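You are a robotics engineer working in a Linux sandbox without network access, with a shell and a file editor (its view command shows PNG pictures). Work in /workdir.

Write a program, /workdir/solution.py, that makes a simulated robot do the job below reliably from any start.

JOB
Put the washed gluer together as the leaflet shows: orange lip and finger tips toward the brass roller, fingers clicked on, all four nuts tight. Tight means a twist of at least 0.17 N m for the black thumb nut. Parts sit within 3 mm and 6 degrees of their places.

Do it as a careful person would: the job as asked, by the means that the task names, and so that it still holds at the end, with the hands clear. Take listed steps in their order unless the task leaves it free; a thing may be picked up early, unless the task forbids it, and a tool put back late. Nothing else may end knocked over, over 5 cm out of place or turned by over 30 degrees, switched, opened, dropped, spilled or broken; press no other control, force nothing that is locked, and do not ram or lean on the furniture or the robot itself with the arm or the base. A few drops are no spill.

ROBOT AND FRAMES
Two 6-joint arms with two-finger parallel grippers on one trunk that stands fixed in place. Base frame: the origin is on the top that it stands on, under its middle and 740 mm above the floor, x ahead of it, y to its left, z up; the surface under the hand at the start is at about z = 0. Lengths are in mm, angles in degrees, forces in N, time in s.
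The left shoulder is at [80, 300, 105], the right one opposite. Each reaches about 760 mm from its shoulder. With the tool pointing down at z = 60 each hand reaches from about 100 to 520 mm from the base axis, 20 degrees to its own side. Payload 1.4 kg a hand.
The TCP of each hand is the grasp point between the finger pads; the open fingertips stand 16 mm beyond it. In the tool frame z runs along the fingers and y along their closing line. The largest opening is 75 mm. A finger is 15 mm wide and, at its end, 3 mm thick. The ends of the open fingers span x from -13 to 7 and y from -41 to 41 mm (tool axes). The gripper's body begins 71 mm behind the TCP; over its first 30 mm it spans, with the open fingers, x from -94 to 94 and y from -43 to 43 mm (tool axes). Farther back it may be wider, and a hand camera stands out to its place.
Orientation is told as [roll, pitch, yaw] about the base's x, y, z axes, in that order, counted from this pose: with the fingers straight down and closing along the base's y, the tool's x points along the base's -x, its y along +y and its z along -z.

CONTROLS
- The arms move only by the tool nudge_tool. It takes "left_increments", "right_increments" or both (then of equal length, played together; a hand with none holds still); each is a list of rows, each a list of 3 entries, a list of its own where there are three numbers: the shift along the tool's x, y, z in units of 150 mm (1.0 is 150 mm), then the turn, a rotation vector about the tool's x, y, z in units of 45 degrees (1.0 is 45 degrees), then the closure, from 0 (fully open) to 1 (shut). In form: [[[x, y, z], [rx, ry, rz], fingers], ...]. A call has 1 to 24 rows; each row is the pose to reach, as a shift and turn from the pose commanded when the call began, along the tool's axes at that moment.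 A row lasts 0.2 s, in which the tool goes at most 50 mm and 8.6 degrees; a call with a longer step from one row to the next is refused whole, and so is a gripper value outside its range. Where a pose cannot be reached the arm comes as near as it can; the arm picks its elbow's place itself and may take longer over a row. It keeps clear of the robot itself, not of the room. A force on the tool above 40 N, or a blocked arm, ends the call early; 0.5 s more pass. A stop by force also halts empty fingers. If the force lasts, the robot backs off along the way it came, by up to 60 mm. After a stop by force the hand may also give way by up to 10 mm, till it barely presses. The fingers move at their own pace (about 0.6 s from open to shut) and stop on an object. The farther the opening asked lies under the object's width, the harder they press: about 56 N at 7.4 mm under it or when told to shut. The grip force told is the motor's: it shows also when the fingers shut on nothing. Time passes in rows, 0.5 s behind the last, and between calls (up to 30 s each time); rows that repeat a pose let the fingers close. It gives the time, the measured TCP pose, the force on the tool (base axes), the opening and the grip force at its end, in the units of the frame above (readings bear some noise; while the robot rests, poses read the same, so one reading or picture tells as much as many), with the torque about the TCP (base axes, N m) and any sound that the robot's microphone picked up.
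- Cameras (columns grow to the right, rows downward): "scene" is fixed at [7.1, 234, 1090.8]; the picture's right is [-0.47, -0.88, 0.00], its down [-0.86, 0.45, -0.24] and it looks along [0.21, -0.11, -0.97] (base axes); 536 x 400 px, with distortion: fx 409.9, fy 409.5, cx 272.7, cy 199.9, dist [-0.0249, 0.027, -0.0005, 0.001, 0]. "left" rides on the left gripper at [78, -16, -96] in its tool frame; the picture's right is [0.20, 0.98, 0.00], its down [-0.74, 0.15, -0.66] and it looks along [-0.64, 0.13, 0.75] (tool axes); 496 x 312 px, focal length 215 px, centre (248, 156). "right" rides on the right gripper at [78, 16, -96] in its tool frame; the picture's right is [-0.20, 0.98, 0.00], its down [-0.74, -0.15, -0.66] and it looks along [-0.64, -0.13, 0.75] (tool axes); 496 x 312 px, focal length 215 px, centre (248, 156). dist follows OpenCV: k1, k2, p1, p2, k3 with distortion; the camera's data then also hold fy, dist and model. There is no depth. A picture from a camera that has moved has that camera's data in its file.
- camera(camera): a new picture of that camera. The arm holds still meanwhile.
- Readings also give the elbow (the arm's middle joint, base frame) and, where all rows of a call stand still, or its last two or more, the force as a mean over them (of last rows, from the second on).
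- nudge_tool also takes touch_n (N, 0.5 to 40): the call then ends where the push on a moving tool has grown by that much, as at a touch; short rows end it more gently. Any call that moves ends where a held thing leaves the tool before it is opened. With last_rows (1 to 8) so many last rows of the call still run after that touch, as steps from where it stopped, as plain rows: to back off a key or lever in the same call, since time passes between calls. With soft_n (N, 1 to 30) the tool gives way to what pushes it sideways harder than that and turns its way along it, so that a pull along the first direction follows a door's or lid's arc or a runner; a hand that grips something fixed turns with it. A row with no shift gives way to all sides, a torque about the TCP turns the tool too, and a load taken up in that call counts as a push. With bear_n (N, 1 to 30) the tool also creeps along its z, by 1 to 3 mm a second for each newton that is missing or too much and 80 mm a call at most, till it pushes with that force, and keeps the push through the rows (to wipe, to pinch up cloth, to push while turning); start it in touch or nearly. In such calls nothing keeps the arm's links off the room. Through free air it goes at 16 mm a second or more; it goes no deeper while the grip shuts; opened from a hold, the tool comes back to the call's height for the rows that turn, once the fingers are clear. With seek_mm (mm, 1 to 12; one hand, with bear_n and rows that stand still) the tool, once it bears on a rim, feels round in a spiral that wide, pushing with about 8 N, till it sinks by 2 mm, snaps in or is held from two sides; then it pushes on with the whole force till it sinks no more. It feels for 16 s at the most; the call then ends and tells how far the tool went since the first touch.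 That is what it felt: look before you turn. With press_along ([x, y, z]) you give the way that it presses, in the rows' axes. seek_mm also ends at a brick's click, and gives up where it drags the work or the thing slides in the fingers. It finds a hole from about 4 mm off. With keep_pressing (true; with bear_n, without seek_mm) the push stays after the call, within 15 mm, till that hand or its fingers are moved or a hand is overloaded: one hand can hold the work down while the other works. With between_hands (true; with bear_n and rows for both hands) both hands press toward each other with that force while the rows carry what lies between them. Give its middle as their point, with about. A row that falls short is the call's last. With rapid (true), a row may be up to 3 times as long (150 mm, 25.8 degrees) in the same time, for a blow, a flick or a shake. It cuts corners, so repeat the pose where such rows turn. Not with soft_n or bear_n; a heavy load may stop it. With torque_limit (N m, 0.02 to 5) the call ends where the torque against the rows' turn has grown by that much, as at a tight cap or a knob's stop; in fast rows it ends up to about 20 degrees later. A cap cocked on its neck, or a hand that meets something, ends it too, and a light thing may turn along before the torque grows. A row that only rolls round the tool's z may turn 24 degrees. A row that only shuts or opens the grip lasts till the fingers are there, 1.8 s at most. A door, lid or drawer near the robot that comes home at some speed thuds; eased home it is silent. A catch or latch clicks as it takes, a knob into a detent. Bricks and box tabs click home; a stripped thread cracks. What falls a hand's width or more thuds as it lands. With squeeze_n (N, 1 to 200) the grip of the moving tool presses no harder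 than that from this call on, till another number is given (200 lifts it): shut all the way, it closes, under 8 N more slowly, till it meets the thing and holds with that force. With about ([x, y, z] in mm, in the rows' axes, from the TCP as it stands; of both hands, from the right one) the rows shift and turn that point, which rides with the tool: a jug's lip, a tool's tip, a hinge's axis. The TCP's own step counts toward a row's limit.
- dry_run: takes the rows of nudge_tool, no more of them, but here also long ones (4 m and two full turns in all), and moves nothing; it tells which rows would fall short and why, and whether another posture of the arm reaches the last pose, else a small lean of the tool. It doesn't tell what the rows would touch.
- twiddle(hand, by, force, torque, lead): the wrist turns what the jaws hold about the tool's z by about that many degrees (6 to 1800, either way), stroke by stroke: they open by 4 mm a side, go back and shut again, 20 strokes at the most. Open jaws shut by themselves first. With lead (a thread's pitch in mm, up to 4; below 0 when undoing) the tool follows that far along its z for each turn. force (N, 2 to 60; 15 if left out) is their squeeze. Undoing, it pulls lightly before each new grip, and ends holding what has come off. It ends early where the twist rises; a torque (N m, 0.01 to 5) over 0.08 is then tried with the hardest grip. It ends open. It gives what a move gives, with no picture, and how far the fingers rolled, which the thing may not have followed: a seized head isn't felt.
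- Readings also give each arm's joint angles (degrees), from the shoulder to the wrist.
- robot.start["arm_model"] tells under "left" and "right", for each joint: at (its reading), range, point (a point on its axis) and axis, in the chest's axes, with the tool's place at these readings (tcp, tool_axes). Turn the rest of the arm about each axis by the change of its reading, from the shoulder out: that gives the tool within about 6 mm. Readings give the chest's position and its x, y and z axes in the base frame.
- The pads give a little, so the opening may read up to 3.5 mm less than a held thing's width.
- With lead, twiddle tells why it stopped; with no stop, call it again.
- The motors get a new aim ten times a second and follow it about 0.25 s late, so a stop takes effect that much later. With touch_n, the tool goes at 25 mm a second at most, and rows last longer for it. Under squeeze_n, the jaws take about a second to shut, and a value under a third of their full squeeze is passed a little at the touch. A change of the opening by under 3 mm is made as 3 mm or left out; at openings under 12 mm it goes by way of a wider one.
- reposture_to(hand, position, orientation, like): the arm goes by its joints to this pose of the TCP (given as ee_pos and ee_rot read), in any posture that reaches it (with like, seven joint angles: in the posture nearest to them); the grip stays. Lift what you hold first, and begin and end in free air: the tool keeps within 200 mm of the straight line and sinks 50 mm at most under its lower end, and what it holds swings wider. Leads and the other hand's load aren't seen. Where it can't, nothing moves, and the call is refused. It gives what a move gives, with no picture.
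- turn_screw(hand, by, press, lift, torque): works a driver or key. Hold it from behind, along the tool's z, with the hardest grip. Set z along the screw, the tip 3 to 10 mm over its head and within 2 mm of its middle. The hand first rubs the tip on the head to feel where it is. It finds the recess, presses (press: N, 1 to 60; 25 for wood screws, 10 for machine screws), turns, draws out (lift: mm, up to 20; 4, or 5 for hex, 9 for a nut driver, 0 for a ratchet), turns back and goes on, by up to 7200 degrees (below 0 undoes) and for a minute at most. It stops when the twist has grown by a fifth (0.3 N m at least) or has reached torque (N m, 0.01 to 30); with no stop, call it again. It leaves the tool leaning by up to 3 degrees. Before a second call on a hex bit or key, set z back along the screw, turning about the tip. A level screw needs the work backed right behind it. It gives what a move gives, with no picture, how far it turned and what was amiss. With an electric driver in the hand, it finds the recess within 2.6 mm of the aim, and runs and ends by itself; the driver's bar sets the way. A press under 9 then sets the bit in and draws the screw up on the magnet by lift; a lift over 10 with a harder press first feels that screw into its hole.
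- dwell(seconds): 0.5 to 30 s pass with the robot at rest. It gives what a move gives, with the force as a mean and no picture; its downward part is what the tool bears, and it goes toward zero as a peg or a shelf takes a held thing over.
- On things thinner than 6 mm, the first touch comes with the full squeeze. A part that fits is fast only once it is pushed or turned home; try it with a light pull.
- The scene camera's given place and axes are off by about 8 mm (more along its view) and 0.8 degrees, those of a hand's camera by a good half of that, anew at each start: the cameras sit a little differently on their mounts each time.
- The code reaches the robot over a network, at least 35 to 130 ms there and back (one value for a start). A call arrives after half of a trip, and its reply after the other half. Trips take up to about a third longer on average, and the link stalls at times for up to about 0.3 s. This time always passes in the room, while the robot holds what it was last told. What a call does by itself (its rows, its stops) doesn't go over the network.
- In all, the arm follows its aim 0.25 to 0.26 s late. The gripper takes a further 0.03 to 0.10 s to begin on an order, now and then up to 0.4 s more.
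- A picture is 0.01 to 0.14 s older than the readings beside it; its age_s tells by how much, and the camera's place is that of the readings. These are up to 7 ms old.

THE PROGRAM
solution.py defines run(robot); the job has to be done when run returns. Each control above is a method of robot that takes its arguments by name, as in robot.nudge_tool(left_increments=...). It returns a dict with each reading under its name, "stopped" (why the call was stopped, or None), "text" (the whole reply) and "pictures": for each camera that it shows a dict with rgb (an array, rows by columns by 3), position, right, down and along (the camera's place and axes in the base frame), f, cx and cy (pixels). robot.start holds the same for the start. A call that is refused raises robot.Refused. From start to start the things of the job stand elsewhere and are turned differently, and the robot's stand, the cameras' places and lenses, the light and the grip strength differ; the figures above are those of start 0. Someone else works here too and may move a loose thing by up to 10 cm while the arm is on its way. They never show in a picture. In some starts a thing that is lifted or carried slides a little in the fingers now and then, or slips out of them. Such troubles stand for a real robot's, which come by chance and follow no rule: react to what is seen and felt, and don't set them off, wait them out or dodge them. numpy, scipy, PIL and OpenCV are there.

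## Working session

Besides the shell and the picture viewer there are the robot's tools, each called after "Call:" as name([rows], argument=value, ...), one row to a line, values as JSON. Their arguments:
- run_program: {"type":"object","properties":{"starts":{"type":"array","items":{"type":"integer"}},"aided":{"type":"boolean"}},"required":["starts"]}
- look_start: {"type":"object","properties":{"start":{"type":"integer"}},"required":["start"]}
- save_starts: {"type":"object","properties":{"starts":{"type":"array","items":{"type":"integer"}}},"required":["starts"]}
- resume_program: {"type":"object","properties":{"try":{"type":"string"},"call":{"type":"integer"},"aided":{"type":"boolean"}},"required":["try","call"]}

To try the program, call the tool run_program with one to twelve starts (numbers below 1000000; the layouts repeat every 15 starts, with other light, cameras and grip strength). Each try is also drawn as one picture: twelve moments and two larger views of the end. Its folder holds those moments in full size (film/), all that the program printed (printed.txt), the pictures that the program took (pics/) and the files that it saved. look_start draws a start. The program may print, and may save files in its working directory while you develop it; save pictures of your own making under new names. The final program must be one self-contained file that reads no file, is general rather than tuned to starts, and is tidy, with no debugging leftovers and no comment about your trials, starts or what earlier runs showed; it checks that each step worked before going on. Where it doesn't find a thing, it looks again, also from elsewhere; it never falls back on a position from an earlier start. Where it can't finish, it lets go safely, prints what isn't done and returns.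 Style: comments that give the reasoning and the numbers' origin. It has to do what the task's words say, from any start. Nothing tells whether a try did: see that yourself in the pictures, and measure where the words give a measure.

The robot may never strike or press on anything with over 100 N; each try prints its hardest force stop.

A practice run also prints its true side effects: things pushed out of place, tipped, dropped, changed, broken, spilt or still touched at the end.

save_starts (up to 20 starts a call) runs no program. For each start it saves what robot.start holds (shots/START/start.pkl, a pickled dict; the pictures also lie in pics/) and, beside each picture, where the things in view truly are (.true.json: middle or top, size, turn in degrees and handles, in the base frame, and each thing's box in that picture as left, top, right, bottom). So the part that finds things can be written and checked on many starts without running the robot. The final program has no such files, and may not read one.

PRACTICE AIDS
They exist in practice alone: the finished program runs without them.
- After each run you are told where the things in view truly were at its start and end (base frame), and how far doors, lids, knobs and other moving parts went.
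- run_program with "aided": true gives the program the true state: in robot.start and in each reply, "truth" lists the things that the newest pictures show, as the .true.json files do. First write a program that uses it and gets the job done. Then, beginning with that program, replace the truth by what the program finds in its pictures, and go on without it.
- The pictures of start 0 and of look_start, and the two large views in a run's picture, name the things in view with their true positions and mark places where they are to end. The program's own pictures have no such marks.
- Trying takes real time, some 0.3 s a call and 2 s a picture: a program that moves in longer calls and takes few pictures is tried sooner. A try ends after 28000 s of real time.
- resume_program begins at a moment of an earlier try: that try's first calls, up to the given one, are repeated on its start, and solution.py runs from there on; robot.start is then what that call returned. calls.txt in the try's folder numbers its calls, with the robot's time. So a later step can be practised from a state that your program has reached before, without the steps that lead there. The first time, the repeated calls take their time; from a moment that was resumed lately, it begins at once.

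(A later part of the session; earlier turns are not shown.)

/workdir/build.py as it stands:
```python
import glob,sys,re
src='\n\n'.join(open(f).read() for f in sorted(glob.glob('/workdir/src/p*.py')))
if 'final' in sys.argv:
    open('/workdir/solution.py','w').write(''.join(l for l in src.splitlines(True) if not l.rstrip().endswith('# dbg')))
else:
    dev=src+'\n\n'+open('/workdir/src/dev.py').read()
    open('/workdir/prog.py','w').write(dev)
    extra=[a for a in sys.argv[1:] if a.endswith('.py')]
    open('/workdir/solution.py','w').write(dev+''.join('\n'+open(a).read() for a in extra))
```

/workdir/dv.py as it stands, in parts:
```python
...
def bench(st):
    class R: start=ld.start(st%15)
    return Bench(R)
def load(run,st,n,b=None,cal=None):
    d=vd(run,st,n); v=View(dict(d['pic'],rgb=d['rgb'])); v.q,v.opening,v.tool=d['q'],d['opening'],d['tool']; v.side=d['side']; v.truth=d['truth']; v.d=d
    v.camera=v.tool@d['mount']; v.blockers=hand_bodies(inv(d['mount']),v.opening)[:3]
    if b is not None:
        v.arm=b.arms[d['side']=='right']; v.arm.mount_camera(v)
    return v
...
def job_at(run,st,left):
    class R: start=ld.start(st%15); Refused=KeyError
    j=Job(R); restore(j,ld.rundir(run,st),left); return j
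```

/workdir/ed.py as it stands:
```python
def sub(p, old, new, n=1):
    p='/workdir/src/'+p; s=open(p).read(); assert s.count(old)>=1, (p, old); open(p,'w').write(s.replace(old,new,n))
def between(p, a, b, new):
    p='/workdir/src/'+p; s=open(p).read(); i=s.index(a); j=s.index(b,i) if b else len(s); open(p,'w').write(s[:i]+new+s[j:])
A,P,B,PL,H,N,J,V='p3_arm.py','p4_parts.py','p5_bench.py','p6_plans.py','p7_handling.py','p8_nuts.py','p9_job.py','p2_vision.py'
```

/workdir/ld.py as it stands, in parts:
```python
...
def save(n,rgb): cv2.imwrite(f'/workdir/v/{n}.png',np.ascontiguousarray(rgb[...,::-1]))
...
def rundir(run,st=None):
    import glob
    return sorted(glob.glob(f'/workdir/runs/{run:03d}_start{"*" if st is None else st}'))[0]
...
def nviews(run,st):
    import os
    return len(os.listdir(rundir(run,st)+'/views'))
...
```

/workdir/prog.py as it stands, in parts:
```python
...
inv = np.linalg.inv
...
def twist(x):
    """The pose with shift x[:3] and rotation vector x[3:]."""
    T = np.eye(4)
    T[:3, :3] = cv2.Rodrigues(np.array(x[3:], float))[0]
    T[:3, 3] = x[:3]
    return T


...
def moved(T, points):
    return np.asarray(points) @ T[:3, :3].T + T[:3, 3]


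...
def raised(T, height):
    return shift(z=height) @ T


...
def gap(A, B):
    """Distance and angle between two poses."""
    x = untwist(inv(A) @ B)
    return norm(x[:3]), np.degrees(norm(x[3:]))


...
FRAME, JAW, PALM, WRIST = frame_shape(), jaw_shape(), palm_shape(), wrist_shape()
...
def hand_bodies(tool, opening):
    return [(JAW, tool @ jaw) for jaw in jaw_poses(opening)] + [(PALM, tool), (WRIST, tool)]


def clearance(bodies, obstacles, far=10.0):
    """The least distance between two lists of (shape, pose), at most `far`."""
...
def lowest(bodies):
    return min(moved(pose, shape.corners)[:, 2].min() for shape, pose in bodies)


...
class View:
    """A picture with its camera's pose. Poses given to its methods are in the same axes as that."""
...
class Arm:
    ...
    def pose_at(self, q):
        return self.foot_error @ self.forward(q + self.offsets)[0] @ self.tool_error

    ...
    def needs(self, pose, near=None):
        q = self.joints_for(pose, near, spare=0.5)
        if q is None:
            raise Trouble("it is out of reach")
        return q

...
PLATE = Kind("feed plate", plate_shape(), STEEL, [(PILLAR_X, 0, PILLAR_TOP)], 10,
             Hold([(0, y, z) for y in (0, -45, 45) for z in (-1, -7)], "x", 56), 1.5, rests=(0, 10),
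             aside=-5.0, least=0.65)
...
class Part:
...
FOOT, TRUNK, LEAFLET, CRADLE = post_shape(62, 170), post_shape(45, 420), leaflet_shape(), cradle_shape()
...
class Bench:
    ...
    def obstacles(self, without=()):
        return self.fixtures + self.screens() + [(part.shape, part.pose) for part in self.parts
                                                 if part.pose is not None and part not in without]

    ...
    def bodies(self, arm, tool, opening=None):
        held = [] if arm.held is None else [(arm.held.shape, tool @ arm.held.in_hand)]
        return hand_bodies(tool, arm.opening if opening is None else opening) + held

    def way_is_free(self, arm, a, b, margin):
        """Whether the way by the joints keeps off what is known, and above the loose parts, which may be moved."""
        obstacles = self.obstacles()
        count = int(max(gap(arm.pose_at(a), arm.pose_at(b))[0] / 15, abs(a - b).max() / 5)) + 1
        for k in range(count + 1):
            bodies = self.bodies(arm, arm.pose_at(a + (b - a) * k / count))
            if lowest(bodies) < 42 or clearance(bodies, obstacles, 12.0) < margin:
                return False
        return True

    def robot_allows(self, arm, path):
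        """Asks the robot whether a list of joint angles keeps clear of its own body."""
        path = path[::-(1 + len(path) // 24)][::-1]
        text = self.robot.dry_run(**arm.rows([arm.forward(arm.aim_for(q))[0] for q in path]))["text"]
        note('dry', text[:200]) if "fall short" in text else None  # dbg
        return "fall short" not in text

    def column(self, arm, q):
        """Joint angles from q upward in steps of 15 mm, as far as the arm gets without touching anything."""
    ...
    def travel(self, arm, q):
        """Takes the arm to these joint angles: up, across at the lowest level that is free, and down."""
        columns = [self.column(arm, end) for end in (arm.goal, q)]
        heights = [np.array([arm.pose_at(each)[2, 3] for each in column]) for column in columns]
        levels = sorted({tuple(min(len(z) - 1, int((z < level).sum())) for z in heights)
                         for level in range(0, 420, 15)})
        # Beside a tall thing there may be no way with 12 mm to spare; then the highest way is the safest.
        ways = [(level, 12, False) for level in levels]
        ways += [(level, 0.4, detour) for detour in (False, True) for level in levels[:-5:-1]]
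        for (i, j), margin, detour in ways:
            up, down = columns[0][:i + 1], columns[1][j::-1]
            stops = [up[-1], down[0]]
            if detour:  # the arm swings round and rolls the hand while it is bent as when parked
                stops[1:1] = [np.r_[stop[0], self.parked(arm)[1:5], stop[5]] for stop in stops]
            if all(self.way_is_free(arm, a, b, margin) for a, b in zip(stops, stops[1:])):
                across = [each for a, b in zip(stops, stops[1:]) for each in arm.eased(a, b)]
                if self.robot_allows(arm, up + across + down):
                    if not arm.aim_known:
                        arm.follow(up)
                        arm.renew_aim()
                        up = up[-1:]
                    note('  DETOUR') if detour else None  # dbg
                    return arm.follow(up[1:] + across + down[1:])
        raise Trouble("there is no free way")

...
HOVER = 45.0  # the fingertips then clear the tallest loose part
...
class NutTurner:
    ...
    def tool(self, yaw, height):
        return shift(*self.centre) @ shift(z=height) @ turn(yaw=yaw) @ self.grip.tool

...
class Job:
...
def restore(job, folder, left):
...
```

```bash
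cd /workdir && cat > t59.py <<'E'
from dv import *
j=job_at(28,81,1); b=j.bench; v=load(28,81,205); arm=b.arms[0]
part=[p for p in b.parts if p.kind is PLATE][0]; ih=[e[2] for e in v.d['world']['parts'] if e[1] is None][0]
part.in_hand=ih; part.pose=None; arm.held=part; arm.opening=55; arm.q=arm.goal=v.q
tgt=twist(np.array([215.52,-171.86,9.16,0,0,1.21])/U); q=arm.needs(raised(tgt,HOVER)@inv(ih))
print(v.q,q)
C=[b.column(arm,e) for e in (arm.goal,q)]; print([len(c) for c in C],[arm.pose_at(c[-1])[2,3] for c in C])
names={id(FOOT):'foot',id(TRUNK):'trunk',id(FRAME):'frame',id(LEAFLET):'leaf',id(CRADLE):'cradle'}
for i in range(0,min(map(len,C))):
    a,e=C[0][i],C[1][i]; R=[]
    for k in range(11):
        B_=b.bodies(arm,arm.pose_at(a+(e-a)*k/10)); c=min((clearance([x],[o],30.),names.get(id(o[0]),'part'),n) for o in b.obstacles() for n,x in enumerate(B_))
        R.append(f'{c[0]:.0f}{c[1][:2]}{c[2]}/{lowest(B_):.0f}')
    print(i,round(arm.pose_at(a)[2,3]),*R[::2])
E
OMP_NUM_THREADS=1 python3 t59.py
```

```text
[87.22 19.46 94.56 38.   87.3  -5.8 ] [ 71.82  41.6   57.68  53.98  83.1  -17.49]
[14, 15] [np.float64(255.50799039275188), np.float64(282.8792988434003)]
0 61 5tr3/41 27tr3/46 21fo4/50 26fo2/53 30cr0/54 30cr0/54
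1 76 5tr3/56 27tr3/62 20fo4/66 22fo2/68 30cr0/69 30cr0/69
2 91 5tr3/71 28tr3/77 19fo4/81 26fo4/84 30cr0/85 30cr0/84
3 106 4tr3/86 27tr3/93 19fo4/97 25fo4/100 30cr0/100 30cr0/99
4 121 4tr3/101 26tr3/107 19fo4/110 29fo4/112 30cr0/113 30cr0/111
5 136 4tr3/116 25tr3/121 20fo4/124 29fo4/125 30cr0/125 30cr0/123
6 151 4tr3/131 25tr3/134 21fo4/136 30cr0/137 30cr0/137 30cr0/135
7 166 4tr3/146 25tr3/148 21fo4/149 27fo4/149 30cr0/149 30cr0/147
8 181 5tr3/161 24tr3/162 20fo4/162 28fo4/161 30cr0/160 30cr0/159
9 196 5tr3/176 24tr3/175 21fo4/174 30cr0/173 30cr0/172 30cr0/171
10 211 4tr3/191 23tr3/189 30cr0/187 30cr0/185 30cr0/184 30cr0/183
11 226 4tr3/205 23tr3/202 30cr0/199 30cr0/197 30cr0/195 30cr0/195
12 241 3tr3/217 22tr3/213 30cr0/210 30cr0/208 30cr0/207 30cr0/207
13 256 2tr3/228 20tr3/225 30cr0/222 30cr0/220 30cr0/219 30cr0/218
```

```bash
cd /workdir && cp prog.py prog_old.py && python3 - <<'E'
from ed import *
between(B,'    def way_is_free(','    def robot_allows(','''    def way_is_free(self, arm, a, b, margins):
        """Whether the way by the joints keeps off what is known, and above the loose parts, which may be moved.

        margins: the room that it needs at its start, on the way and at its end
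        """
        obstacles = self.obstacles()
        count = int(max(gap(arm.pose_at(a), arm.pose_at(b))[0] / 15, abs(a - b).max() / 5)) + 1
        for k in range(count + 1):
            bodies = self.bodies(arm, arm.pose_at(a + (b - a) * k / count))
            margin = min(margins[0] + 2 * k, margins[1], margins[2] + 2 * (count - k))
            if lowest(bodies) < 42 or clearance(bodies, obstacles, 12.0) < margin:
                return False
        return True

''')
between(B,'        # Beside a tall thing there may be no way with 12 mm','            up, down = columns','''        # Beside a tall thing no height gives 12 mm of room. The way then starts or ends with what there is, and
        # stays low, so that a part that slips does not fall far. Failing that, the highest way is the safest.
        start, end = (max(clearance(self.bodies(arm, arm.pose_at(each)), self.obstacles(), 14.0) for each in column)
                      for column in columns)
        ways = [(level, (max(0.4, start - 2), 12, max(0.4, end - 2)), False) for level in levels]
        ways += [(level, (0.4,) * 3, detour) for detour in (False, True) for level in levels[:-5:-1]]
        for (i, j), margins, detour in ways:
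''')
sub(B,'self.way_is_free(arm, a, b, margin) for','self.way_is_free(arm, a, b, margins) for')
E
python3 build.py; cat > t60.py <<'E'
"""old and new travel between recorded consecutive views: top height of the way"""
import sys, time, numpy as np, pickle, re
import ld
def run(mod,run_,st):
    M=__import__(mod); out=[]
    class R: start=ld.start(st%15); Refused=KeyError
    j=M.Job(R); M.restore(j,ld.rundir(run_,st),19); b=j.bench; KN={k.name+getattr(e,'label',''):e for k in M.KINDS for e in [k]+k.toppled}
    b.robot_allows=lambda a,p: True
    last={}
    for n in range(34,ld.nviews(run_,st)):
        d=pickle.load(open(f'{ld.rundir(run_,st)}/views/{n:03d}.pkl','rb')); arm=b.arms[d['side']=='right']
        if d['side'] in last and M.gap(arm.pose_at(last[d['side']]),arm.pose_at(d['q']))[0]>60:
            w=d['world']; b.frame=w['frame']; b.parts=[]; arm.held=None
            for nm,p,ih,f in w['parts']:
                q=M.Part(KN[nm],p); q.in_hand=ih; b.parts.append(q)
                if p is None: arm.held=q
            arm.opening=d['opening']; arm.goal=arm.q=last[d['side']]; arm.aim_known=True; P=[]
            arm.follow=lambda path,**k: P.extend(path)
            t=time.time()
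            try: b.travel(arm,d['q']); top=max(arm.pose_at(q)[2,3] for q in P)
            except M.Trouble: top=-1
            out.append((n,round(top),arm.held.kind.name if arm.held else '',time.time()-t))
        last[d['side']]=d['q']
    return out
if __name__=='__main__':
    from multiprocessing import Pool
    with Pool(2) as p:
        for st in (78,79,80,81,83):
            a,b=p.starmap(run,[('prog_old',28,st),('prog',28,st)])
            print(st,len(a),'%.0f/%.0f s'%(sum(x[3] for x in a),sum(x[3] for x in b)),[(x[0],x[2],x[1],y[1]) for x,y in zip(a,b) if x[1]!=y[1]])
E
OMP_NUM_THREADS=1 OPENBLAS_NUM_THREADS=1 python3 t60.py
```

```text
78 58 22/24 s [(110, '', 285, 105), (113, 'brass finger', 352, 142)]
79 53 20/22 s []
80 55 20/23 s [(91, 'brass finger', 351, 141)]
81 72 28/31 s [(56, '', 351, 141), (203, '', 361, 151), (208, '', 256, 160), (213, '', 336, 126), (216, 'feed plate', 279, 85)]
83 62 24/27 s []
```

```bash
cd /workdir && python3 build.py final && python3 lint.py && awk 'length>120' solution.py | wc -l && grep -c -E "note\(|DEV|dbg|open\(" solution.py; rm -rf src_v7 && cp -r src src_v7 && cp solution.py final_v7.py && md5sum solution.py
```

```text
undefined []
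unused defs ['__init__', 'run']
unused attrs set()
unused globals []
unbound footprint ['CORNER', 'SIZE']
0
0
45f943ea30cb52579657ec1d9b08774a  solution.py
```

Call:
run_program(starts=[85,86,87,88,89,90,91,92])

```text
start 85: the program ran to its end; ended at 724 s after 460 calls; force stops 0; side effects: none; picture: runs/029_start85/film.png
truly, at the start (base frame, mm): bronze bearing middle [142.0, 409.0, 15.0], turned -100.0 degrees; nylon bearing middle [329.0, -345.0, 16.0], turned -114.0 degrees; red cheek cap middle [291.0, 498.0, 5.0], turned -104.0 degrees; bronze bearing middle [244.0, 450.0, 15.0], turned -87.0 degrees; nylon bearing middle [470.0, -350.0, 16.0], turned -91.0 degrees; red cheek cap middle [197.0, -346.0, 5.0], turned -83.0 degrees; steel glue pan middle [202.0, 298.0, 12.0], turned -84.0 degrees; brass glue roller middle [324.0, 315.0, 25.0], turned -90.0 degrees; black rubber roller middle [396.0, 315.0, 25.0], turned -90.0 degrees; orange wiper bar middle [312.0, -184.0, 8.0], turned -88.0 degrees; peg bar middle [379.0, -208.0, 11.0], turned -91.0 degrees; steel feed plate middle [233.0, -197.0, 17.0], turned -88.0 degrees; black thumb nut middle [192.0, 171.0, 7.0], turned -78.0 degrees; black thumb nut middle [179.0, 104.0, 7.0], turned -74.0 degrees; black thumb nut middle [170.0, 34.0, 7.0], turned -70.0 degrees; black thumb nut middle [217.0, -59.0, 7.0], turned -103.0 degrees
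truly, at the end (base frame, mm): bronze bearing middle [355.0, -30.0, 41.0], turned -90.0 degrees; nylon bearing middle [329.0, -345.0, 16.0], turned -114.0 degrees; red cheek cap middle [291.0, 498.0, 5.0], turned -104.0 degrees; bronze bearing middle [355.0, 150.0, 41.0], turned -90.0 degrees; nylon bearing middle [470.0, -350.0, 16.0], turned -91.0 degrees; red cheek cap middle [197.0, -346.0, 5.0], turned -83.0 degrees; steel glue pan middle [355.0, 61.0, 26.0], turned 90.0 degrees; brass glue roller middle [354.0, 60.0, 46.0], turned 90.0 degrees; black rubber roller middle [396.0, 315.0, 25.0], turned -90.0 degrees; orange wiper bar middle [315.0, 60.0, 49.0], turned -90.0 degrees; peg bar middle [405.0, 60.0, 52.0], turned -90.0 degrees; steel feed plate middle [233.0, -197.0, 17.0], turned -88.0 degrees; black thumb nut middle [192.0, 171.0, 7.0], turned -78.0 degrees; black thumb nut middle [179.0, 104.0, 7.0], turned -74.0 degrees; black thumb nut middle [170.0, 34.0, 7.0], turned -70.0 degrees; black thumb nut middle [217.0, -59.0, 7.0], turned -103.0 degrees
Setback with the brass roller: stopped in row 5 (left hand): the held thing left the tool.
Setback with the brass finger: there is no free way.
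Stopped (a hand cannot put down what it holds). Not done: brass finger, brass finger, nylon bearing, nylon bearing, black roller, red cap, red cap, thumb nut, thumb nut, thumb nut, thumb nut, feed plate

start 86: the program ran to its end; ended at 2464 s after 1457 calls; force stops 0; side effects: none; picture: runs/029_start86/film.png
truly, at the start (base frame, mm): nylon bearing middle [319.0, -331.0, 16.0], turned -89.0 degrees; red cheek cap middle [286.0, 482.0, 5.0], turned -64.0 degrees; bronze bearing middle [143.0, 456.0, 15.0], turned -111.0 degrees; nylon bearing middle [460.0, -340.0, 16.0], turned -76.0 degrees; red cheek cap middle [335.0, -380.0, 5.0], turned -109.0 degrees; steel glue pan middle [205.0, 289.0, 12.0], turned -95.0 degrees; brass glue roller middle [324.0, 315.0, 25.0], turned -90.0 degrees; black rubber roller middle [396.0, 315.0, 25.0], turned -90.0 degrees; orange wiper bar middle [317.0, -206.0, 8.0], turned -91.0 degrees; peg bar middle [369.0, -189.0, 11.0], turned -85.0 degrees; steel feed plate middle [227.0, -191.0, 17.0], turned -96.0 degrees; black thumb nut middle [225.0, 179.0, 7.0], turned -108.0 degrees; black thumb nut middle [170.0, 107.0, 7.0], turned -70.0 degrees; black thumb nut middle [196.0, 45.0, 7.0], turned -93.0 degrees; black thumb nut middle [198.0, -6.0, 7.0], turned -91.0 degrees; brass stripper finger middle [416.0, -106.0, 7.0], turned 10.0 degrees
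truly, at the end (base frame, mm): red cheek cap middle [354.0, 150.0, 95.0], turned -90.0 degrees; bronze bearing middle [355.0, -30.0, 41.0], turned -90.0 degrees; nylon bearing middle [355.0, -30.0, 72.0], turned -90.0 degrees; red cheek cap middle [354.0, -31.0, 95.0], turned -90.0 degrees; steel glue pan middle [355.0, 61.0, 26.0], turned 90.0 degrees; brass glue roller middle [355.0, 60.0, 46.0], turned 90.0 degrees; black rubber roller middle [354.0, 59.0, 80.0], turned 90.0 degrees; orange wiper bar middle [315.0, 59.0, 49.0], turned -90.0 degrees; peg bar middle [405.0, 60.0, 52.0], turned -90.0 degrees; steel feed plate middle [289.0, 60.0, 70.0], turned -90.0 degrees; black thumb nut middle [327.0, -30.0, 106.0], turned -168.0 degrees; black thumb nut middle [383.0, 150.0, 106.0], turned -41.0 degrees; black thumb nut middle [327.0, 150.0, 106.0], turned -62.0 degrees; black thumb nut middle [383.0, -30.0, 106.0], turned -147.0 degrees; brass stripper finger middle [392.0, 104.0, 64.0], turned -90.0 degrees; brass stripper finger middle [392.0, 60.0, 64.0], turned -90.0 degrees
The gluer is put together.

start 87: the program ran to its end; ended at 2667 s after 1605 calls; force stops 0; side effects: none; picture: runs/029_start87/film.png
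truly, at the start (base frame, mm): bronze bearing middle [153.0, 417.0, 15.0], turned -62.0 degrees; nylon bearing middle [288.0, -325.0, 16.0], turned -75.0 degrees; red cheek cap middle [316.0, 490.0, 5.0], turned -80.0 degrees; bronze bearing middle [231.0, 488.0, 15.0], turned -79.0 degrees; nylon bearing middle [537.0, -261.0, 16.0], turned -99.0 degrees; red cheek cap middle [170.0, -327.0, 5.0], turned -110.0 degrees; steel glue pan middle [207.0, 294.0, 12.0], turned -90.0 degrees; brass glue roller middle [324.0, 315.0, 25.0], turned -90.0 degrees; black rubber roller middle [396.0, 315.0, 25.0], turned -90.0 degrees; orange wiper bar middle [295.0, -189.0, 8.0], turned -85.0 degrees; peg bar middle [448.0, -201.0, 11.0], turned -87.0 degrees; steel feed plate middle [161.0, -142.0, 7.0], turned -86.0 degrees; black thumb nut middle [148.0, 105.0, 7.0], turned -70.0 degrees; black thumb nut middle [211.0, 127.0, 7.0], turned -80.0 degrees; black thumb nut middle [187.0, 27.0, 7.0], turned -112.0 degrees; black thumb nut middle [225.0, -85.0, 7.0], turned -77.0 degrees
truly, at the end (base frame, mm): bronze bearing middle [355.0, -30.0, 41.0], turned -90.0 degrees; red cheek cap middle [354.0, 149.0, 95.0], turned -90.0 degrees; nylon bearing middle [355.0, -30.0, 72.0], turned -90.0 degrees; red cheek cap middle [355.0, -31.0, 95.0], turned -90.0 degrees; steel glue pan middle [355.0, 60.0, 26.0], turned 90.0 degrees; brass glue roller middle [354.0, 59.0, 46.0], turned 90.0 degrees; black rubber roller middle [355.0, 61.0, 80.0], turned 90.0 degrees; orange wiper bar middle [315.0, 60.0, 49.0], turned -90.0 degrees; peg bar middle [405.0, 59.0, 52.0], turned -90.0 degrees; steel feed plate middle [289.0, 60.0, 70.0], turned -90.0 degrees; black thumb nut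 middle [327.0, -30.0, 106.0], turned -37.0 degrees; black thumb nut middle [383.0, 150.0, 106.0], turned -44.0 degrees; black thumb nut middle [327.0, 150.0, 106.0], turned -75.0 degrees; black thumb nut middle [383.0, -30.0, 106.0], turned -129.0 degrees; brass stripper finger middle [393.0, 104.0, 64.0], turned -91.0 degrees; brass stripper finger middle [393.0, 15.0, 64.0], turned -90.0 degrees
The gluer is put together.

start 88: the program ran to its end; ended at 2459 s after 1454 calls; force stops 0; side effects: none; picture: runs/029_start88/film.png
truly, at the start (base frame, mm): bronze bearing middle [166.0, 401.0, 15.0], turned -105.0 degrees; nylon bearing middle [293.0, -378.0, 16.0], turned -65.0 degrees; red cheek cap middle [192.0, 479.0, 5.0], turned -122.0 degrees; bronze bearing middle [364.0, 505.0, 15.0], turned -79.0 degrees; nylon bearing middle [490.0, -349.0, 16.0], turned -101.0 degrees; red cheek cap middle [176.0, -310.0, 5.0], turned -99.0 degrees; steel glue pan middle [202.0, 286.0, 12.0], turned -75.0 degrees; brass glue roller middle [324.0, 315.0, 25.0], turned -90.0 degrees; black rubber roller middle [396.0, 315.0, 25.0], turned -90.0 degrees; orange wiper bar middle [303.0, -193.0, 8.0], turned -88.0 degrees; peg bar middle [357.0, -208.0, 11.0], turned -86.0 degrees; steel feed plate middle [143.0, -102.0, 7.0], turned -84.0 degrees; black thumb nut middle [165.0, 162.0, 7.0], turned -113.0 degrees; black thumb nut middle [194.0, 101.0, 7.0], turned -76.0 degrees; black thumb nut middle [185.0, 29.0, 7.0], turned -108.0 degrees; black thumb nut middle [219.0, -24.0, 7.0], turned -89.0 degrees
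truly, at the end (base frame, mm): bronze bearing middle [355.0, -30.0, 41.0], turned -90.0 degrees; nylon bearing middle [355.0, 150.0, 72.0], turned 90.0 degrees; red cheek cap middle [355.0, 151.0, 95.0], turned -90.0 degrees; bronze bearing middle [355.0, 150.0, 41.0], turned -90.0 degrees; nylon bearing middle [355.0, -30.0, 72.0], turned -90.0 degrees; red cheek cap middle [354.0, -31.0, 95.0], turned -90.0 degrees; steel glue pan middle [355.0, 61.0, 26.0], turned 90.0 degrees; brass glue roller middle [355.0, 60.0, 46.0], turned 90.0 degrees; black rubber roller middle [355.0, 61.0, 80.0], turned 90.0 degrees; orange wiper bar middle [315.0, 60.0, 49.0], turned -90.0 degrees; peg bar middle [405.0, 59.0, 52.0], turned -90.0 degrees; steel feed plate middle [289.0, 60.0, 70.0], turned -90.0 degrees; black thumb nut middle [327.0, -30.0, 106.0], turned -167.0 degrees; black thumb nut middle [383.0, 150.0, 106.0], turned -43.0 degrees; black thumb nut middle [327.0, 150.0, 106.0], turned -74.0 degrees; black thumb nut middle [383.0, -30.0, 106.0], turned -153.0 degrees
Setback with the bronze bearing: it is not where it was.
The gluer is put together.

start 89: the program ran to its end; ended at 2891 s after 1698 calls; force stops 0; side effects: none; picture: runs/029_start89/film.png
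truly, at the start (base frame, mm): bronze bearing middle [254.0, 411.0, 15.0], turned -53.0 degrees; nylon bearing middle [340.0, -308.0, 16.0], turned -79.0 degrees; red cheek cap middle [304.0, 474.0, 5.0], turned -118.0 degrees; bronze bearing middle [212.0, 477.0, 15.0], turned -105.0 degrees; nylon bearing middle [475.0, -258.0, 16.0], turned -122.0 degrees; red cheek cap middle [165.0, -313.0, 5.0], turned -63.0 degrees; steel glue pan middle [176.0, 290.0, 12.0], turned -102.0 degrees; brass glue roller middle [324.0, 315.0, 25.0], turned -90.0 degrees; black rubber roller middle [396.0, 315.0, 25.0], turned -90.0 degrees; orange wiper bar middle [296.0, -173.0, 8.0], turned -102.0 degrees; peg bar middle [370.0, -175.0, 11.0], turned -87.0 degrees; steel feed plate middle [145.0, -164.0, 7.0], turned -72.0 degrees; black thumb nut middle [150.0, 89.0, 7.0], turned -104.0 degrees; black thumb nut middle [197.0, 119.0, 7.0], turned -96.0 degrees; black thumb nut middle [210.0, 19.0, 7.0], turned -117.0 degrees; black thumb nut middle [180.0, -32.0, 7.0], turned -69.0 degrees
truly, at the end (base frame, mm): nylon bearing middle [355.0, 150.0, 72.0], turned 90.0 degrees; red cheek cap middle [354.0, 151.0, 95.0], turned -90.0 degrees; bronze bearing middle [355.0, 150.0, 41.0], turned -90.0 degrees; nylon bearing middle [355.0, -30.0, 72.0], turned -90.0 degrees; red cheek cap middle [355.0, -31.0, 95.0], turned -90.0 degrees; steel glue pan middle [355.0, 61.0, 26.0], turned 90.0 degrees; brass glue roller middle [354.0, 60.0, 46.0], turned -90.0 degrees; black rubber roller middle [355.0, 60.0, 80.0], turned 90.0 degrees; orange wiper bar middle [315.0, 60.0, 49.0], turned -90.0 degrees; peg bar middle [405.0, 60.0, 52.0], turned -90.0 degrees; steel feed plate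 middle [289.0, 60.0, 70.0], turned -90.0 degrees; black thumb nut middle [383.0, 150.0, 106.0], turned -72.0 degrees; black thumb nut middle [327.0, 150.0, 106.0], turned -68.0 degrees; black thumb nut middle [327.0, -30.0, 106.0], turned -177.0 degrees; black thumb nut middle [383.0, -30.0, 106.0], turned -126.0 degrees; brass stripper finger middle [392.0, 104.0, 64.0], turned -90.0 degrees
Setback with the brass roller: stopped in row 5 (left hand): the held thing left the tool.
Setback with the brass roller: it does not go in.
Setback with the brass finger: it is out of reach.
Setback with the brass finger: it is not where it was.
The gluer is put together.

start 90: the program ran to its end; ended at 2747 s after 1581 calls; force stops 0; side effects: none; picture: runs/029_start90/film.png
truly, at the start (base frame, mm): nylon bearing middle [336.0, -325.0, 16.0], turned -104.0 degrees; red cheek cap middle [367.0, 482.0, 5.0], turned -88.0 degrees; bronze bearing middle [199.0, 487.0, 15.0], turned -83.0 degrees; nylon bearing middle [526.0, -299.0, 16.0], turned -58.0 degrees; red cheek cap middle [270.0, -393.0, 5.0], turned -69.0 degrees; steel glue pan middle [192.0, 301.0, 12.0], turned -95.0 degrees; brass glue roller middle [324.0, 315.0, 25.0], turned -90.0 degrees; black rubber roller middle [396.0, 315.0, 25.0], turned -90.0 degrees; orange wiper bar middle [311.0, -193.0, 8.0], turned -90.0 degrees; peg bar middle [363.0, -190.0, 11.0], turned -90.0 degrees; steel feed plate middle [227.0, -197.0, 17.0], turned -98.0 degrees; black thumb nut middle [143.0, 44.0, 7.0], turned -118.0 degrees; black thumb nut middle [211.0, 172.0, 7.0], turned -89.0 degrees; black thumb nut middle [189.0, 125.0, 7.0], turned -77.0 degrees; black thumb nut middle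 [180.0, -55.0, 7.0], turned -85.0 degrees; brass stripper finger middle [439.0, -103.0, 7.0], turned 0.0 degrees
truly, at the end (base frame, mm): bronze bearing middle [355.0, -30.0, 41.0], turned -90.0 degrees; red cheek cap middle [354.0, 150.0, 95.0], turned -90.0 degrees; nylon bearing middle [355.0, -30.0, 72.0], turned -90.0 degrees; red cheek cap middle [354.0, -29.0, 95.0], turned -90.0 degrees; steel glue pan middle [355.0, 61.0, 26.0], turned 90.0 degrees; brass glue roller middle [354.0, 60.0, 46.0], turned 90.0 degrees; black rubber roller middle [354.0, 60.0, 80.0], turned 90.0 degrees; orange wiper bar middle [315.0, 60.0, 49.0], turned -90.0 degrees; peg bar middle [405.0, 59.0, 52.0], turned -90.0 degrees; steel feed plate middle [289.0, 61.0, 70.0], turned -90.0 degrees; black thumb nut middle [383.0, 150.0, 106.0], turned -42.0 degrees; black thumb nut middle [327.0, -30.0, 106.0], turned -102.0 degrees; black thumb nut middle [327.0, 150.0, 106.0], turned -45.0 degrees; black thumb nut middle [383.0, -30.0, 106.0], turned -141.0 degrees; brass stripper finger middle [393.0, 104.0, 64.0], turned -90.0 degrees; brass stripper finger middle [393.0, 15.0, 64.0], turned -90.0 degrees
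The gluer is put together.

start 91: the program ran to its end; ended at 2743 s after 1641 calls; force stops 0; side effects: none; picture: runs/029_start91/film.png
truly, at the start (base frame, mm): bronze bearing middle [200.0, 411.0, 15.0], turned -117.0 degrees; nylon bearing middle [318.0, -342.0, 16.0], turned -95.0 degrees; red cheek cap middle [347.0, 453.0, 5.0], turned -110.0 degrees; bronze bearing middle [139.0, 417.0, 15.0], turned -73.0 degrees; nylon bearing middle [523.0, -315.0, 16.0], turned -73.0 degrees; red cheek cap middle [232.0, -384.0, 5.0], turned -106.0 degrees; steel glue pan middle [188.0, 280.0, 12.0], turned -78.0 degrees; brass glue roller middle [324.0, 315.0, 25.0], turned -90.0 degrees; black rubber roller middle [396.0, 315.0, 25.0], turned -90.0 degrees; orange wiper bar middle [310.0, -196.0, 8.0], turned -93.0 degrees; peg bar middle [368.0, -177.0, 11.0], turned -89.0 degrees; steel feed plate middle [222.0, -171.0, 17.0], turned -88.0 degrees; black thumb nut middle [164.0, 76.0, 7.0], turned -91.0 degrees; black thumb nut middle [208.0, 72.0, 7.0], turned -100.0 degrees; black thumb nut middle [172.0, 15.0, 7.0], turned -82.0 degrees; black thumb nut middle [223.0, -13.0, 7.0], turned -84.0 degrees
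truly, at the end (base frame, mm): bronze bearing middle [355.0, 150.0, 41.0], turned -90.0 degrees; nylon bearing middle [355.0, 150.0, 72.0], turned 90.0 degrees; red cheek cap middle [354.0, 150.0, 95.0], turned -90.0 degrees; nylon bearing middle [355.0, -30.0, 72.0], turned -90.0 degrees; red cheek cap middle [354.0, -30.0, 95.0], turned -90.0 degrees; steel glue pan middle [355.0, 60.0, 26.0], turned 90.0 degrees; brass glue roller middle [355.0, 59.0, 46.0], turned -90.0 degrees; black rubber roller middle [354.0, 60.0, 80.0], turned 90.0 degrees; orange wiper bar middle [315.0, 59.0, 49.0], turned -90.0 degrees; peg bar middle [405.0, 60.0, 52.0], turned -90.0 degrees; steel feed plate middle [289.0, 60.0, 70.0], turned -90.0 degrees; black thumb nut middle [383.0, 150.0, 106.0], turned -69.0 degrees; black thumb nut middle [327.0, 150.0, 106.0], turned -68.0 degrees; black thumb nut middle [327.0, -30.0, 106.0], turned 174.0 degrees; black thumb nut middle [383.0, -30.0, 106.0], turned -141.0 degrees; brass stripper finger middle [392.0, 103.0, 64.0], turned -90.0 degrees
Setback with the brass roller: it does not go in.
Setback with the red cap: the pose is out of reach.
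Setback with the red cap: there is no free way.
The gluer is put together.

start 92: the program ran to its end; ended at 2531 s after 1448 calls; force stops 0; side effects: none; picture: runs/029_start92/film.png
truly, at the start (base frame, mm): bronze bearing middle [150.0, 425.0, 15.0], turned -115.0 degrees; nylon bearing middle [207.0, -353.0, 16.0], turned -62.0 degrees; red cheek cap middle [234.0, 459.0, 5.0], turned -62.0 degrees; bronze bearing middle [344.0, 494.0, 15.0], turned -79.0 degrees; nylon bearing middle [385.0, -317.0, 16.0], turned -52.0 degrees; red cheek cap middle [312.0, -396.0, 5.0], turned -91.0 degrees; steel glue pan middle [239.0, 284.0, 12.0], turned -95.0 degrees; brass glue roller middle [324.0, 315.0, 25.0], turned -90.0 degrees; black rubber roller middle [396.0, 315.0, 25.0], turned -90.0 degrees; orange wiper bar middle [315.0, -179.0, 8.0], turned -91.0 degrees; peg bar middle [372.0, -180.0, 11.0], turned -94.0 degrees; steel feed plate middle [222.0, -163.0, 17.0], turned -96.0 degrees; black thumb nut middle [146.0, 26.0, 7.0], turned -83.0 degrees; black thumb nut middle [222.0, 115.0, 7.0], turned -98.0 degrees; black thumb nut middle [194.0, 42.0, 7.0], turned -95.0 degrees; black thumb nut middle [167.0, -49.0, 7.0], turned -99.0 degrees
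truly, at the end (base frame, mm): nylon bearing middle [355.0, -30.0, 72.0], turned -90.0 degrees; red cheek cap middle [354.0, 150.0, 95.0], turned -90.0 degrees; bronze bearing middle [355.0, 150.0, 41.0], turned -90.0 degrees; nylon bearing middle [355.0, 150.0, 72.0], turned -90.0 degrees; red cheek cap middle [354.0, -31.0, 95.0], turned -90.0 degrees; steel glue pan middle [355.0, 61.0, 26.0], turned 90.0 degrees; brass glue roller middle [355.0, 60.0, 46.0], turned 90.0 degrees; black rubber roller middle [354.0, 59.0, 80.0], turned 90.0 degrees; orange wiper bar middle [315.0, 60.0, 49.0], turned -90.0 degrees; peg bar middle [405.0, 60.0, 52.0], turned -90.0 degrees; steel feed plate middle [289.0, 60.0, 70.0], turned -90.0 degrees; black thumb nut middle [327.0, 150.0, 106.0], turned -7.0 degrees; black thumb nut middle [383.0, 150.0, 106.0], turned -20.0 degrees; black thumb nut middle [327.0, -30.0, 106.0], turned -151.0 degrees; black thumb nut middle [383.0, -30.0, 106.0], turned -169.0 degrees; brass stripper finger middle [393.0, 104.0, 64.0], turned -90.0 degrees
The gluer is put together.
```

```bash
cd /workdir; tail -62 runs/029_start85/calls.txt | awk '{printf "%s:%s:%s ", $1,$2,substr($4,1,5)}'; echo; ls runs/029_start85/pics/*.png | sort -t/ -k4 -n | tail -8; f=$(ls runs/029_start85/pics/*.json | sort -t/ -k4 -n | tail -1); cat $f; python3 - <<'E'
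import glob,cv2,numpy as np,json
from ld import grid as tiles, save
F=sorted(glob.glob('runs/029_start85/pics/*.png'),key=lambda f:int(f.split('/')[-1].split('_')[0]))[-4:]
T=[]
for f in F:
    im=np.ascontiguousarray(cv2.imread(f)[::-1,::-1,::-1]); cv2.putText(im,f.split('/')[-1],(5,20),0,.6,(255,255,0),2); T.append(im); j=json.load(open(f[:-3]+'json')); print(f,j.get('position'),j.get('along'))
for f in sorted(glob.glob('runs/029_start85/film/*.png'))[-2:]: T.append(cv2.resize(cv2.imread(f)[30:342,20:516,::-1],(496,312)))
save('a',tiles(T,3))
E
```

```text
399:617.8:nudge 400:618.7:nudge 401:620.5:nudge 402:622.0:nudge 403:624.7:dry_r 404:630.1:nudge 405:632.7:nudge 406:633.9:nudge 407:634.0:camer 408:637.0:nudge 409:639.2:nudge 410:641.4:nudge 411:643.6:nudge 412:645.7:nudge 413:645.8:camer 414:647.1:nudge 415:648.6:nudge 416:651.8:nudge 417:654.0:nudge 418:654.1:camer 419:654.7:dry_r 420:660.1:nudge 421:663.1:nudge 422:663.2:camer 423:666.2:nudge 424:668.4:nudge 425:670.6:nudge 426:672.8:nudge 427:675.0:nudge 428:676.3:nudge 429:677.3:nudge 430:678.7:nudge 431:680.7:nudge 432:682.0:dry_r 433:686.0:nudge 434:686.4:dry_r 435:690.8:nudge 436:692.1:nudge 437:692.2:camer 438:695.3:nudge 439:695.3:camer 440:696.6:nudge 441:697.9:nudge 442:701.1:nudge 443:701.2:camer 444:702.7:nudge 445:704.5:nudge 446:705.6:nudge 447:706.8:nudge 448:708.0:nudge 449:709.2:nudge 450:710.4:nudge 451:711.6:nudge 452:712.8:nudge 453:713.7:nudge 454:714.7:nudge 455:715.9:nudge 456:717.1:nudge 457:718.1:nudge 458:719.5:nudge 459:721.4:nudge 460:724.0:nudge 
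runs/029_start85/pics/425_right.png
runs/029_start85/pics/453_right.png
runs/029_start85/pics/460_right.png
runs/029_start85/pics/465_right.png
runs/029_start85/pics/469_right.png
runs/029_start85/pics/485_left.png
runs/029_start85/pics/487_left.png
runs/029_start85/pics/491_left.png
{"position": [67.7, -33.6, 154.8], "right": [-0.1606, 0.9869, -0.0149], "down": [0.6746, 0.1207, 0.7283], "along": [0.7206, 0.1069, -0.6851], "f": 214.9, "cx": 248.0, "cy": 156.0, "age_s": 0.046}runs/029_start85/pics/469_right.png [79.0, -1.2, 166.4] [0.6435, -0.1127, -0.7571]
runs/029_start85/pics/485_left.png [73.1, -26.8, 156.5] [0.7164, 0.1089, -0.6892]
runs/029_start85/pics/487_left.png [68.6, -31.4, 116.2] [0.7206, 0.0969, -0.6865]
runs/029_start85/pics/491_left.png [67.7, -33.6, 154.8] [0.7206, 0.1069, -0.6851]
```

View /workdir/v/a.png

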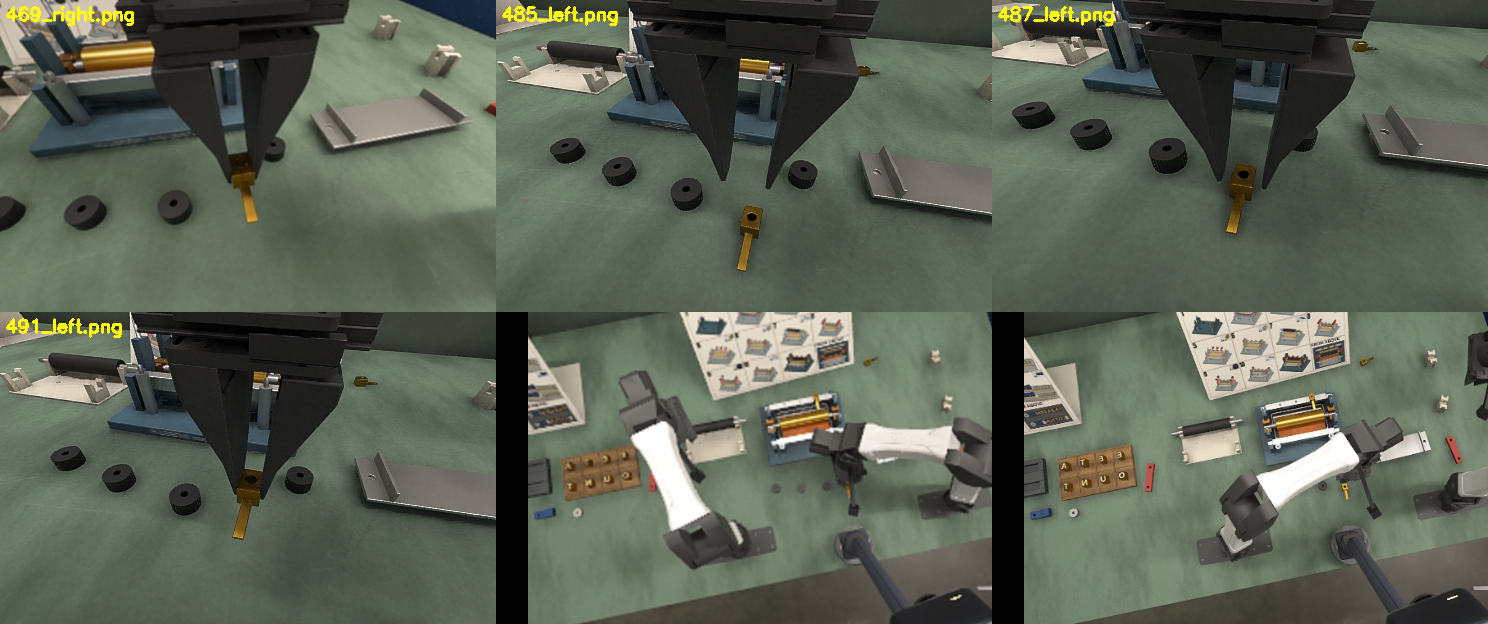

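```bash
cd /workdir && python3 build.py && cat > t61.py <<'E'
from dv import *
import json
j=json.load(open('runs/029_start85/pics/491_left.json')); j['rgb']=np.zeros((312,496,3),np.uint8)
b=bench(85); arm=b.arms[0]; tool=View(j).camera@inv(arm.told_mount)
print(tool[:3,3],[round(clearance([x],[(TRUNK,np.eye(4))],40.),1) for x in hand_bodies(tool,13)])
E
OMP_NUM_THREADS=1 python3 t61.py; cat t16.py | head -40; sed -n 1,40p t56.py | cut -c1-220
```

```text
[155.78 -19.88  66.54] [40.0, 40.0, 40.0, np.float64(5.0)]
"""kinematic mock: checks that every planned move has a free way"""
from dv import *
import sys
from t27 import cache
ORDER=PAN,BRONZE_BEARING,BRASS_ROLLER,WIPER,PEG_BAR,FINGER,NYLON_BEARING,BLACK_ROLLER,CAP,NUT,PLATE
def mock(b):
    b.robot_allows=lambda *a:True
    for a in b.arms:
        def send(aims,a=a): a.q=a.goal
        a.send=send; a.aim_known=True
        a.goal=a.q=a.joints_for(tool_pose(a.foot + [250, a.sign * 60, 185], a.sign * 14, 15))
def test(run,st):
    b=cache(run,st)
    for a in b.arms:
        e=a.errors.copy(); e[3]=np.radians(float(os.environ.get('OFF',0)) or np.degrees(e[3])); a.set_errors(e)
    b.parts.append(Part(STRIP,shift(226,-174)))
    mock(b); pl=Planner(b); out=f'{st} '; t0=time.time()
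    def tr(a,pose,tag):
        nonlocal out
        q=a.needs(pose)
        try: b.travel(a,q)
        except Trouble as e:
            out+=f'!{tag}'; 
            if len(sys.argv)>2: print(tag,[len(b.column(a,e)) for e in (a.goal,q)],a.goal,q)
            a.goal=a.q=q
    for k in ORDER:
        out+=f'|{k.name.split()[0][:5]} '
        for seat in k.seats:
            for i in range(4):
                try: p=pl.next_move(k,seat)
                except Trouble as e: out+='FAIL '; break
                a=p.grip.arm; part=p.part
                try: b.make_room(a)
                except Trouble: out+='!park'
                tr(a,raised(part.pose@p.grip.tool,HOVER),'to'); a.opening=p.grip.width; a.held=part; part.in_hand=inv(p.grip.tool); part.pose=None
                tr(a,raised(p.target@p.grip.tool,k.entry+14 if (p.purpose=='seat') else HOVER),'carry'); a.held=None; a.opening=p.grip.width+6
                part.pose=p.target; part.fitted=(p.purpose=='seat'); part.seat=inv(b.frame)@p.target if (p.purpose=='seat') else None; out+=f"{a.side[0].upper()}{p.grip.lean}"+(' ' if p.purpose=='seat' else '>')
                if (p.purpose=='seat') and k is NUT:
                    g,ys=pl.strokes(part); out+=f'({g.arm.side[0]}{g.lean}:{len(ys)*10-10}) '
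                if (p.purpose=='seat') and p.grip.tips[:2]!=(0,0) and k is not PAN: out+=f'{p.grip.tips[:2]} '
"""Monte Carlo: a part moved by up to 10 cm; is there a way to pick it up?"""
from dv import *
import sys
from t16 import mock
RS=[(23,s) for s in (36,37,38,39,40)]+[(24,s) for s in (42,43,44,45,47,48,49,50)]+[(21,31)]
def test(run,st):
    rng=np.random.default_rng(st); j=job_at(run,st,19); b=j.bench; pl=j.planner; mock(b); out=[]
    if not any(p.kind is PLATE and p.pose[2,3]>5 for p in b.parts): b.parts.append(Part(STRIP,shift(222,-175)))
    gone=b.bare.footprint([(e.shape,e.first_pose) for e in b.parts],12); free=cv2.medianBlur(b.bare.bare.astype(np.uint8),5)|gone
    for k in ORDER:
        parts=[p for p in b.parts if p.kind is k]
        for part in parts if not k.floor else ():
            home=part.pose; n=0
            for i in range(60):
                if n>=(6 if k in (PAN,BRONZE_BEARING) else 2): break
                a=rng.uniform(0,7); r=rng.uniform(40,100)
                T=shift(*home[:2,3]+r*np.array([np.cos(a),np.sin(a)]))@turn(yaw=yaw_of(home)+rng.uniform(-15,15))
                fp=b.bare.footprint([(k.shape,T)])>0
                if not fp.any() or free[fp].mean()<.98 or clearance([(k.shape,T)],b.obstacles([part]))<4: continue
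                n+=1; part.pose=T; S=pl.starts([part])
                out.append((k.name,st%15,T[:2,3].round(),round(yaw_of(T)),len(S),min([abs(s[2].lean) for s in S]+[99])))
            part.pose=home
        for part,seat in zip(parts,k.seats): part.pose,part.seat,part.fitted=b.frame@seat,seat,True
    return out
if __name__=='__main__':
    from multiprocessing import Pool
    R=sum(Pool(2).starmap(test,RS),[])
    for k in ORDER:
        r=[x for x in R if x[0]==k.name]
        if r: print(k.name,len(r),'none:',sum(x[4]==0 for x in r),'few:',sum(0<x[4]<3 for x in r),' '.join(f'{x[1]}:{x[2][0]:.0f},{x[2][1]:.0f},{x[3]}' for x in r if x[4]==0))
```

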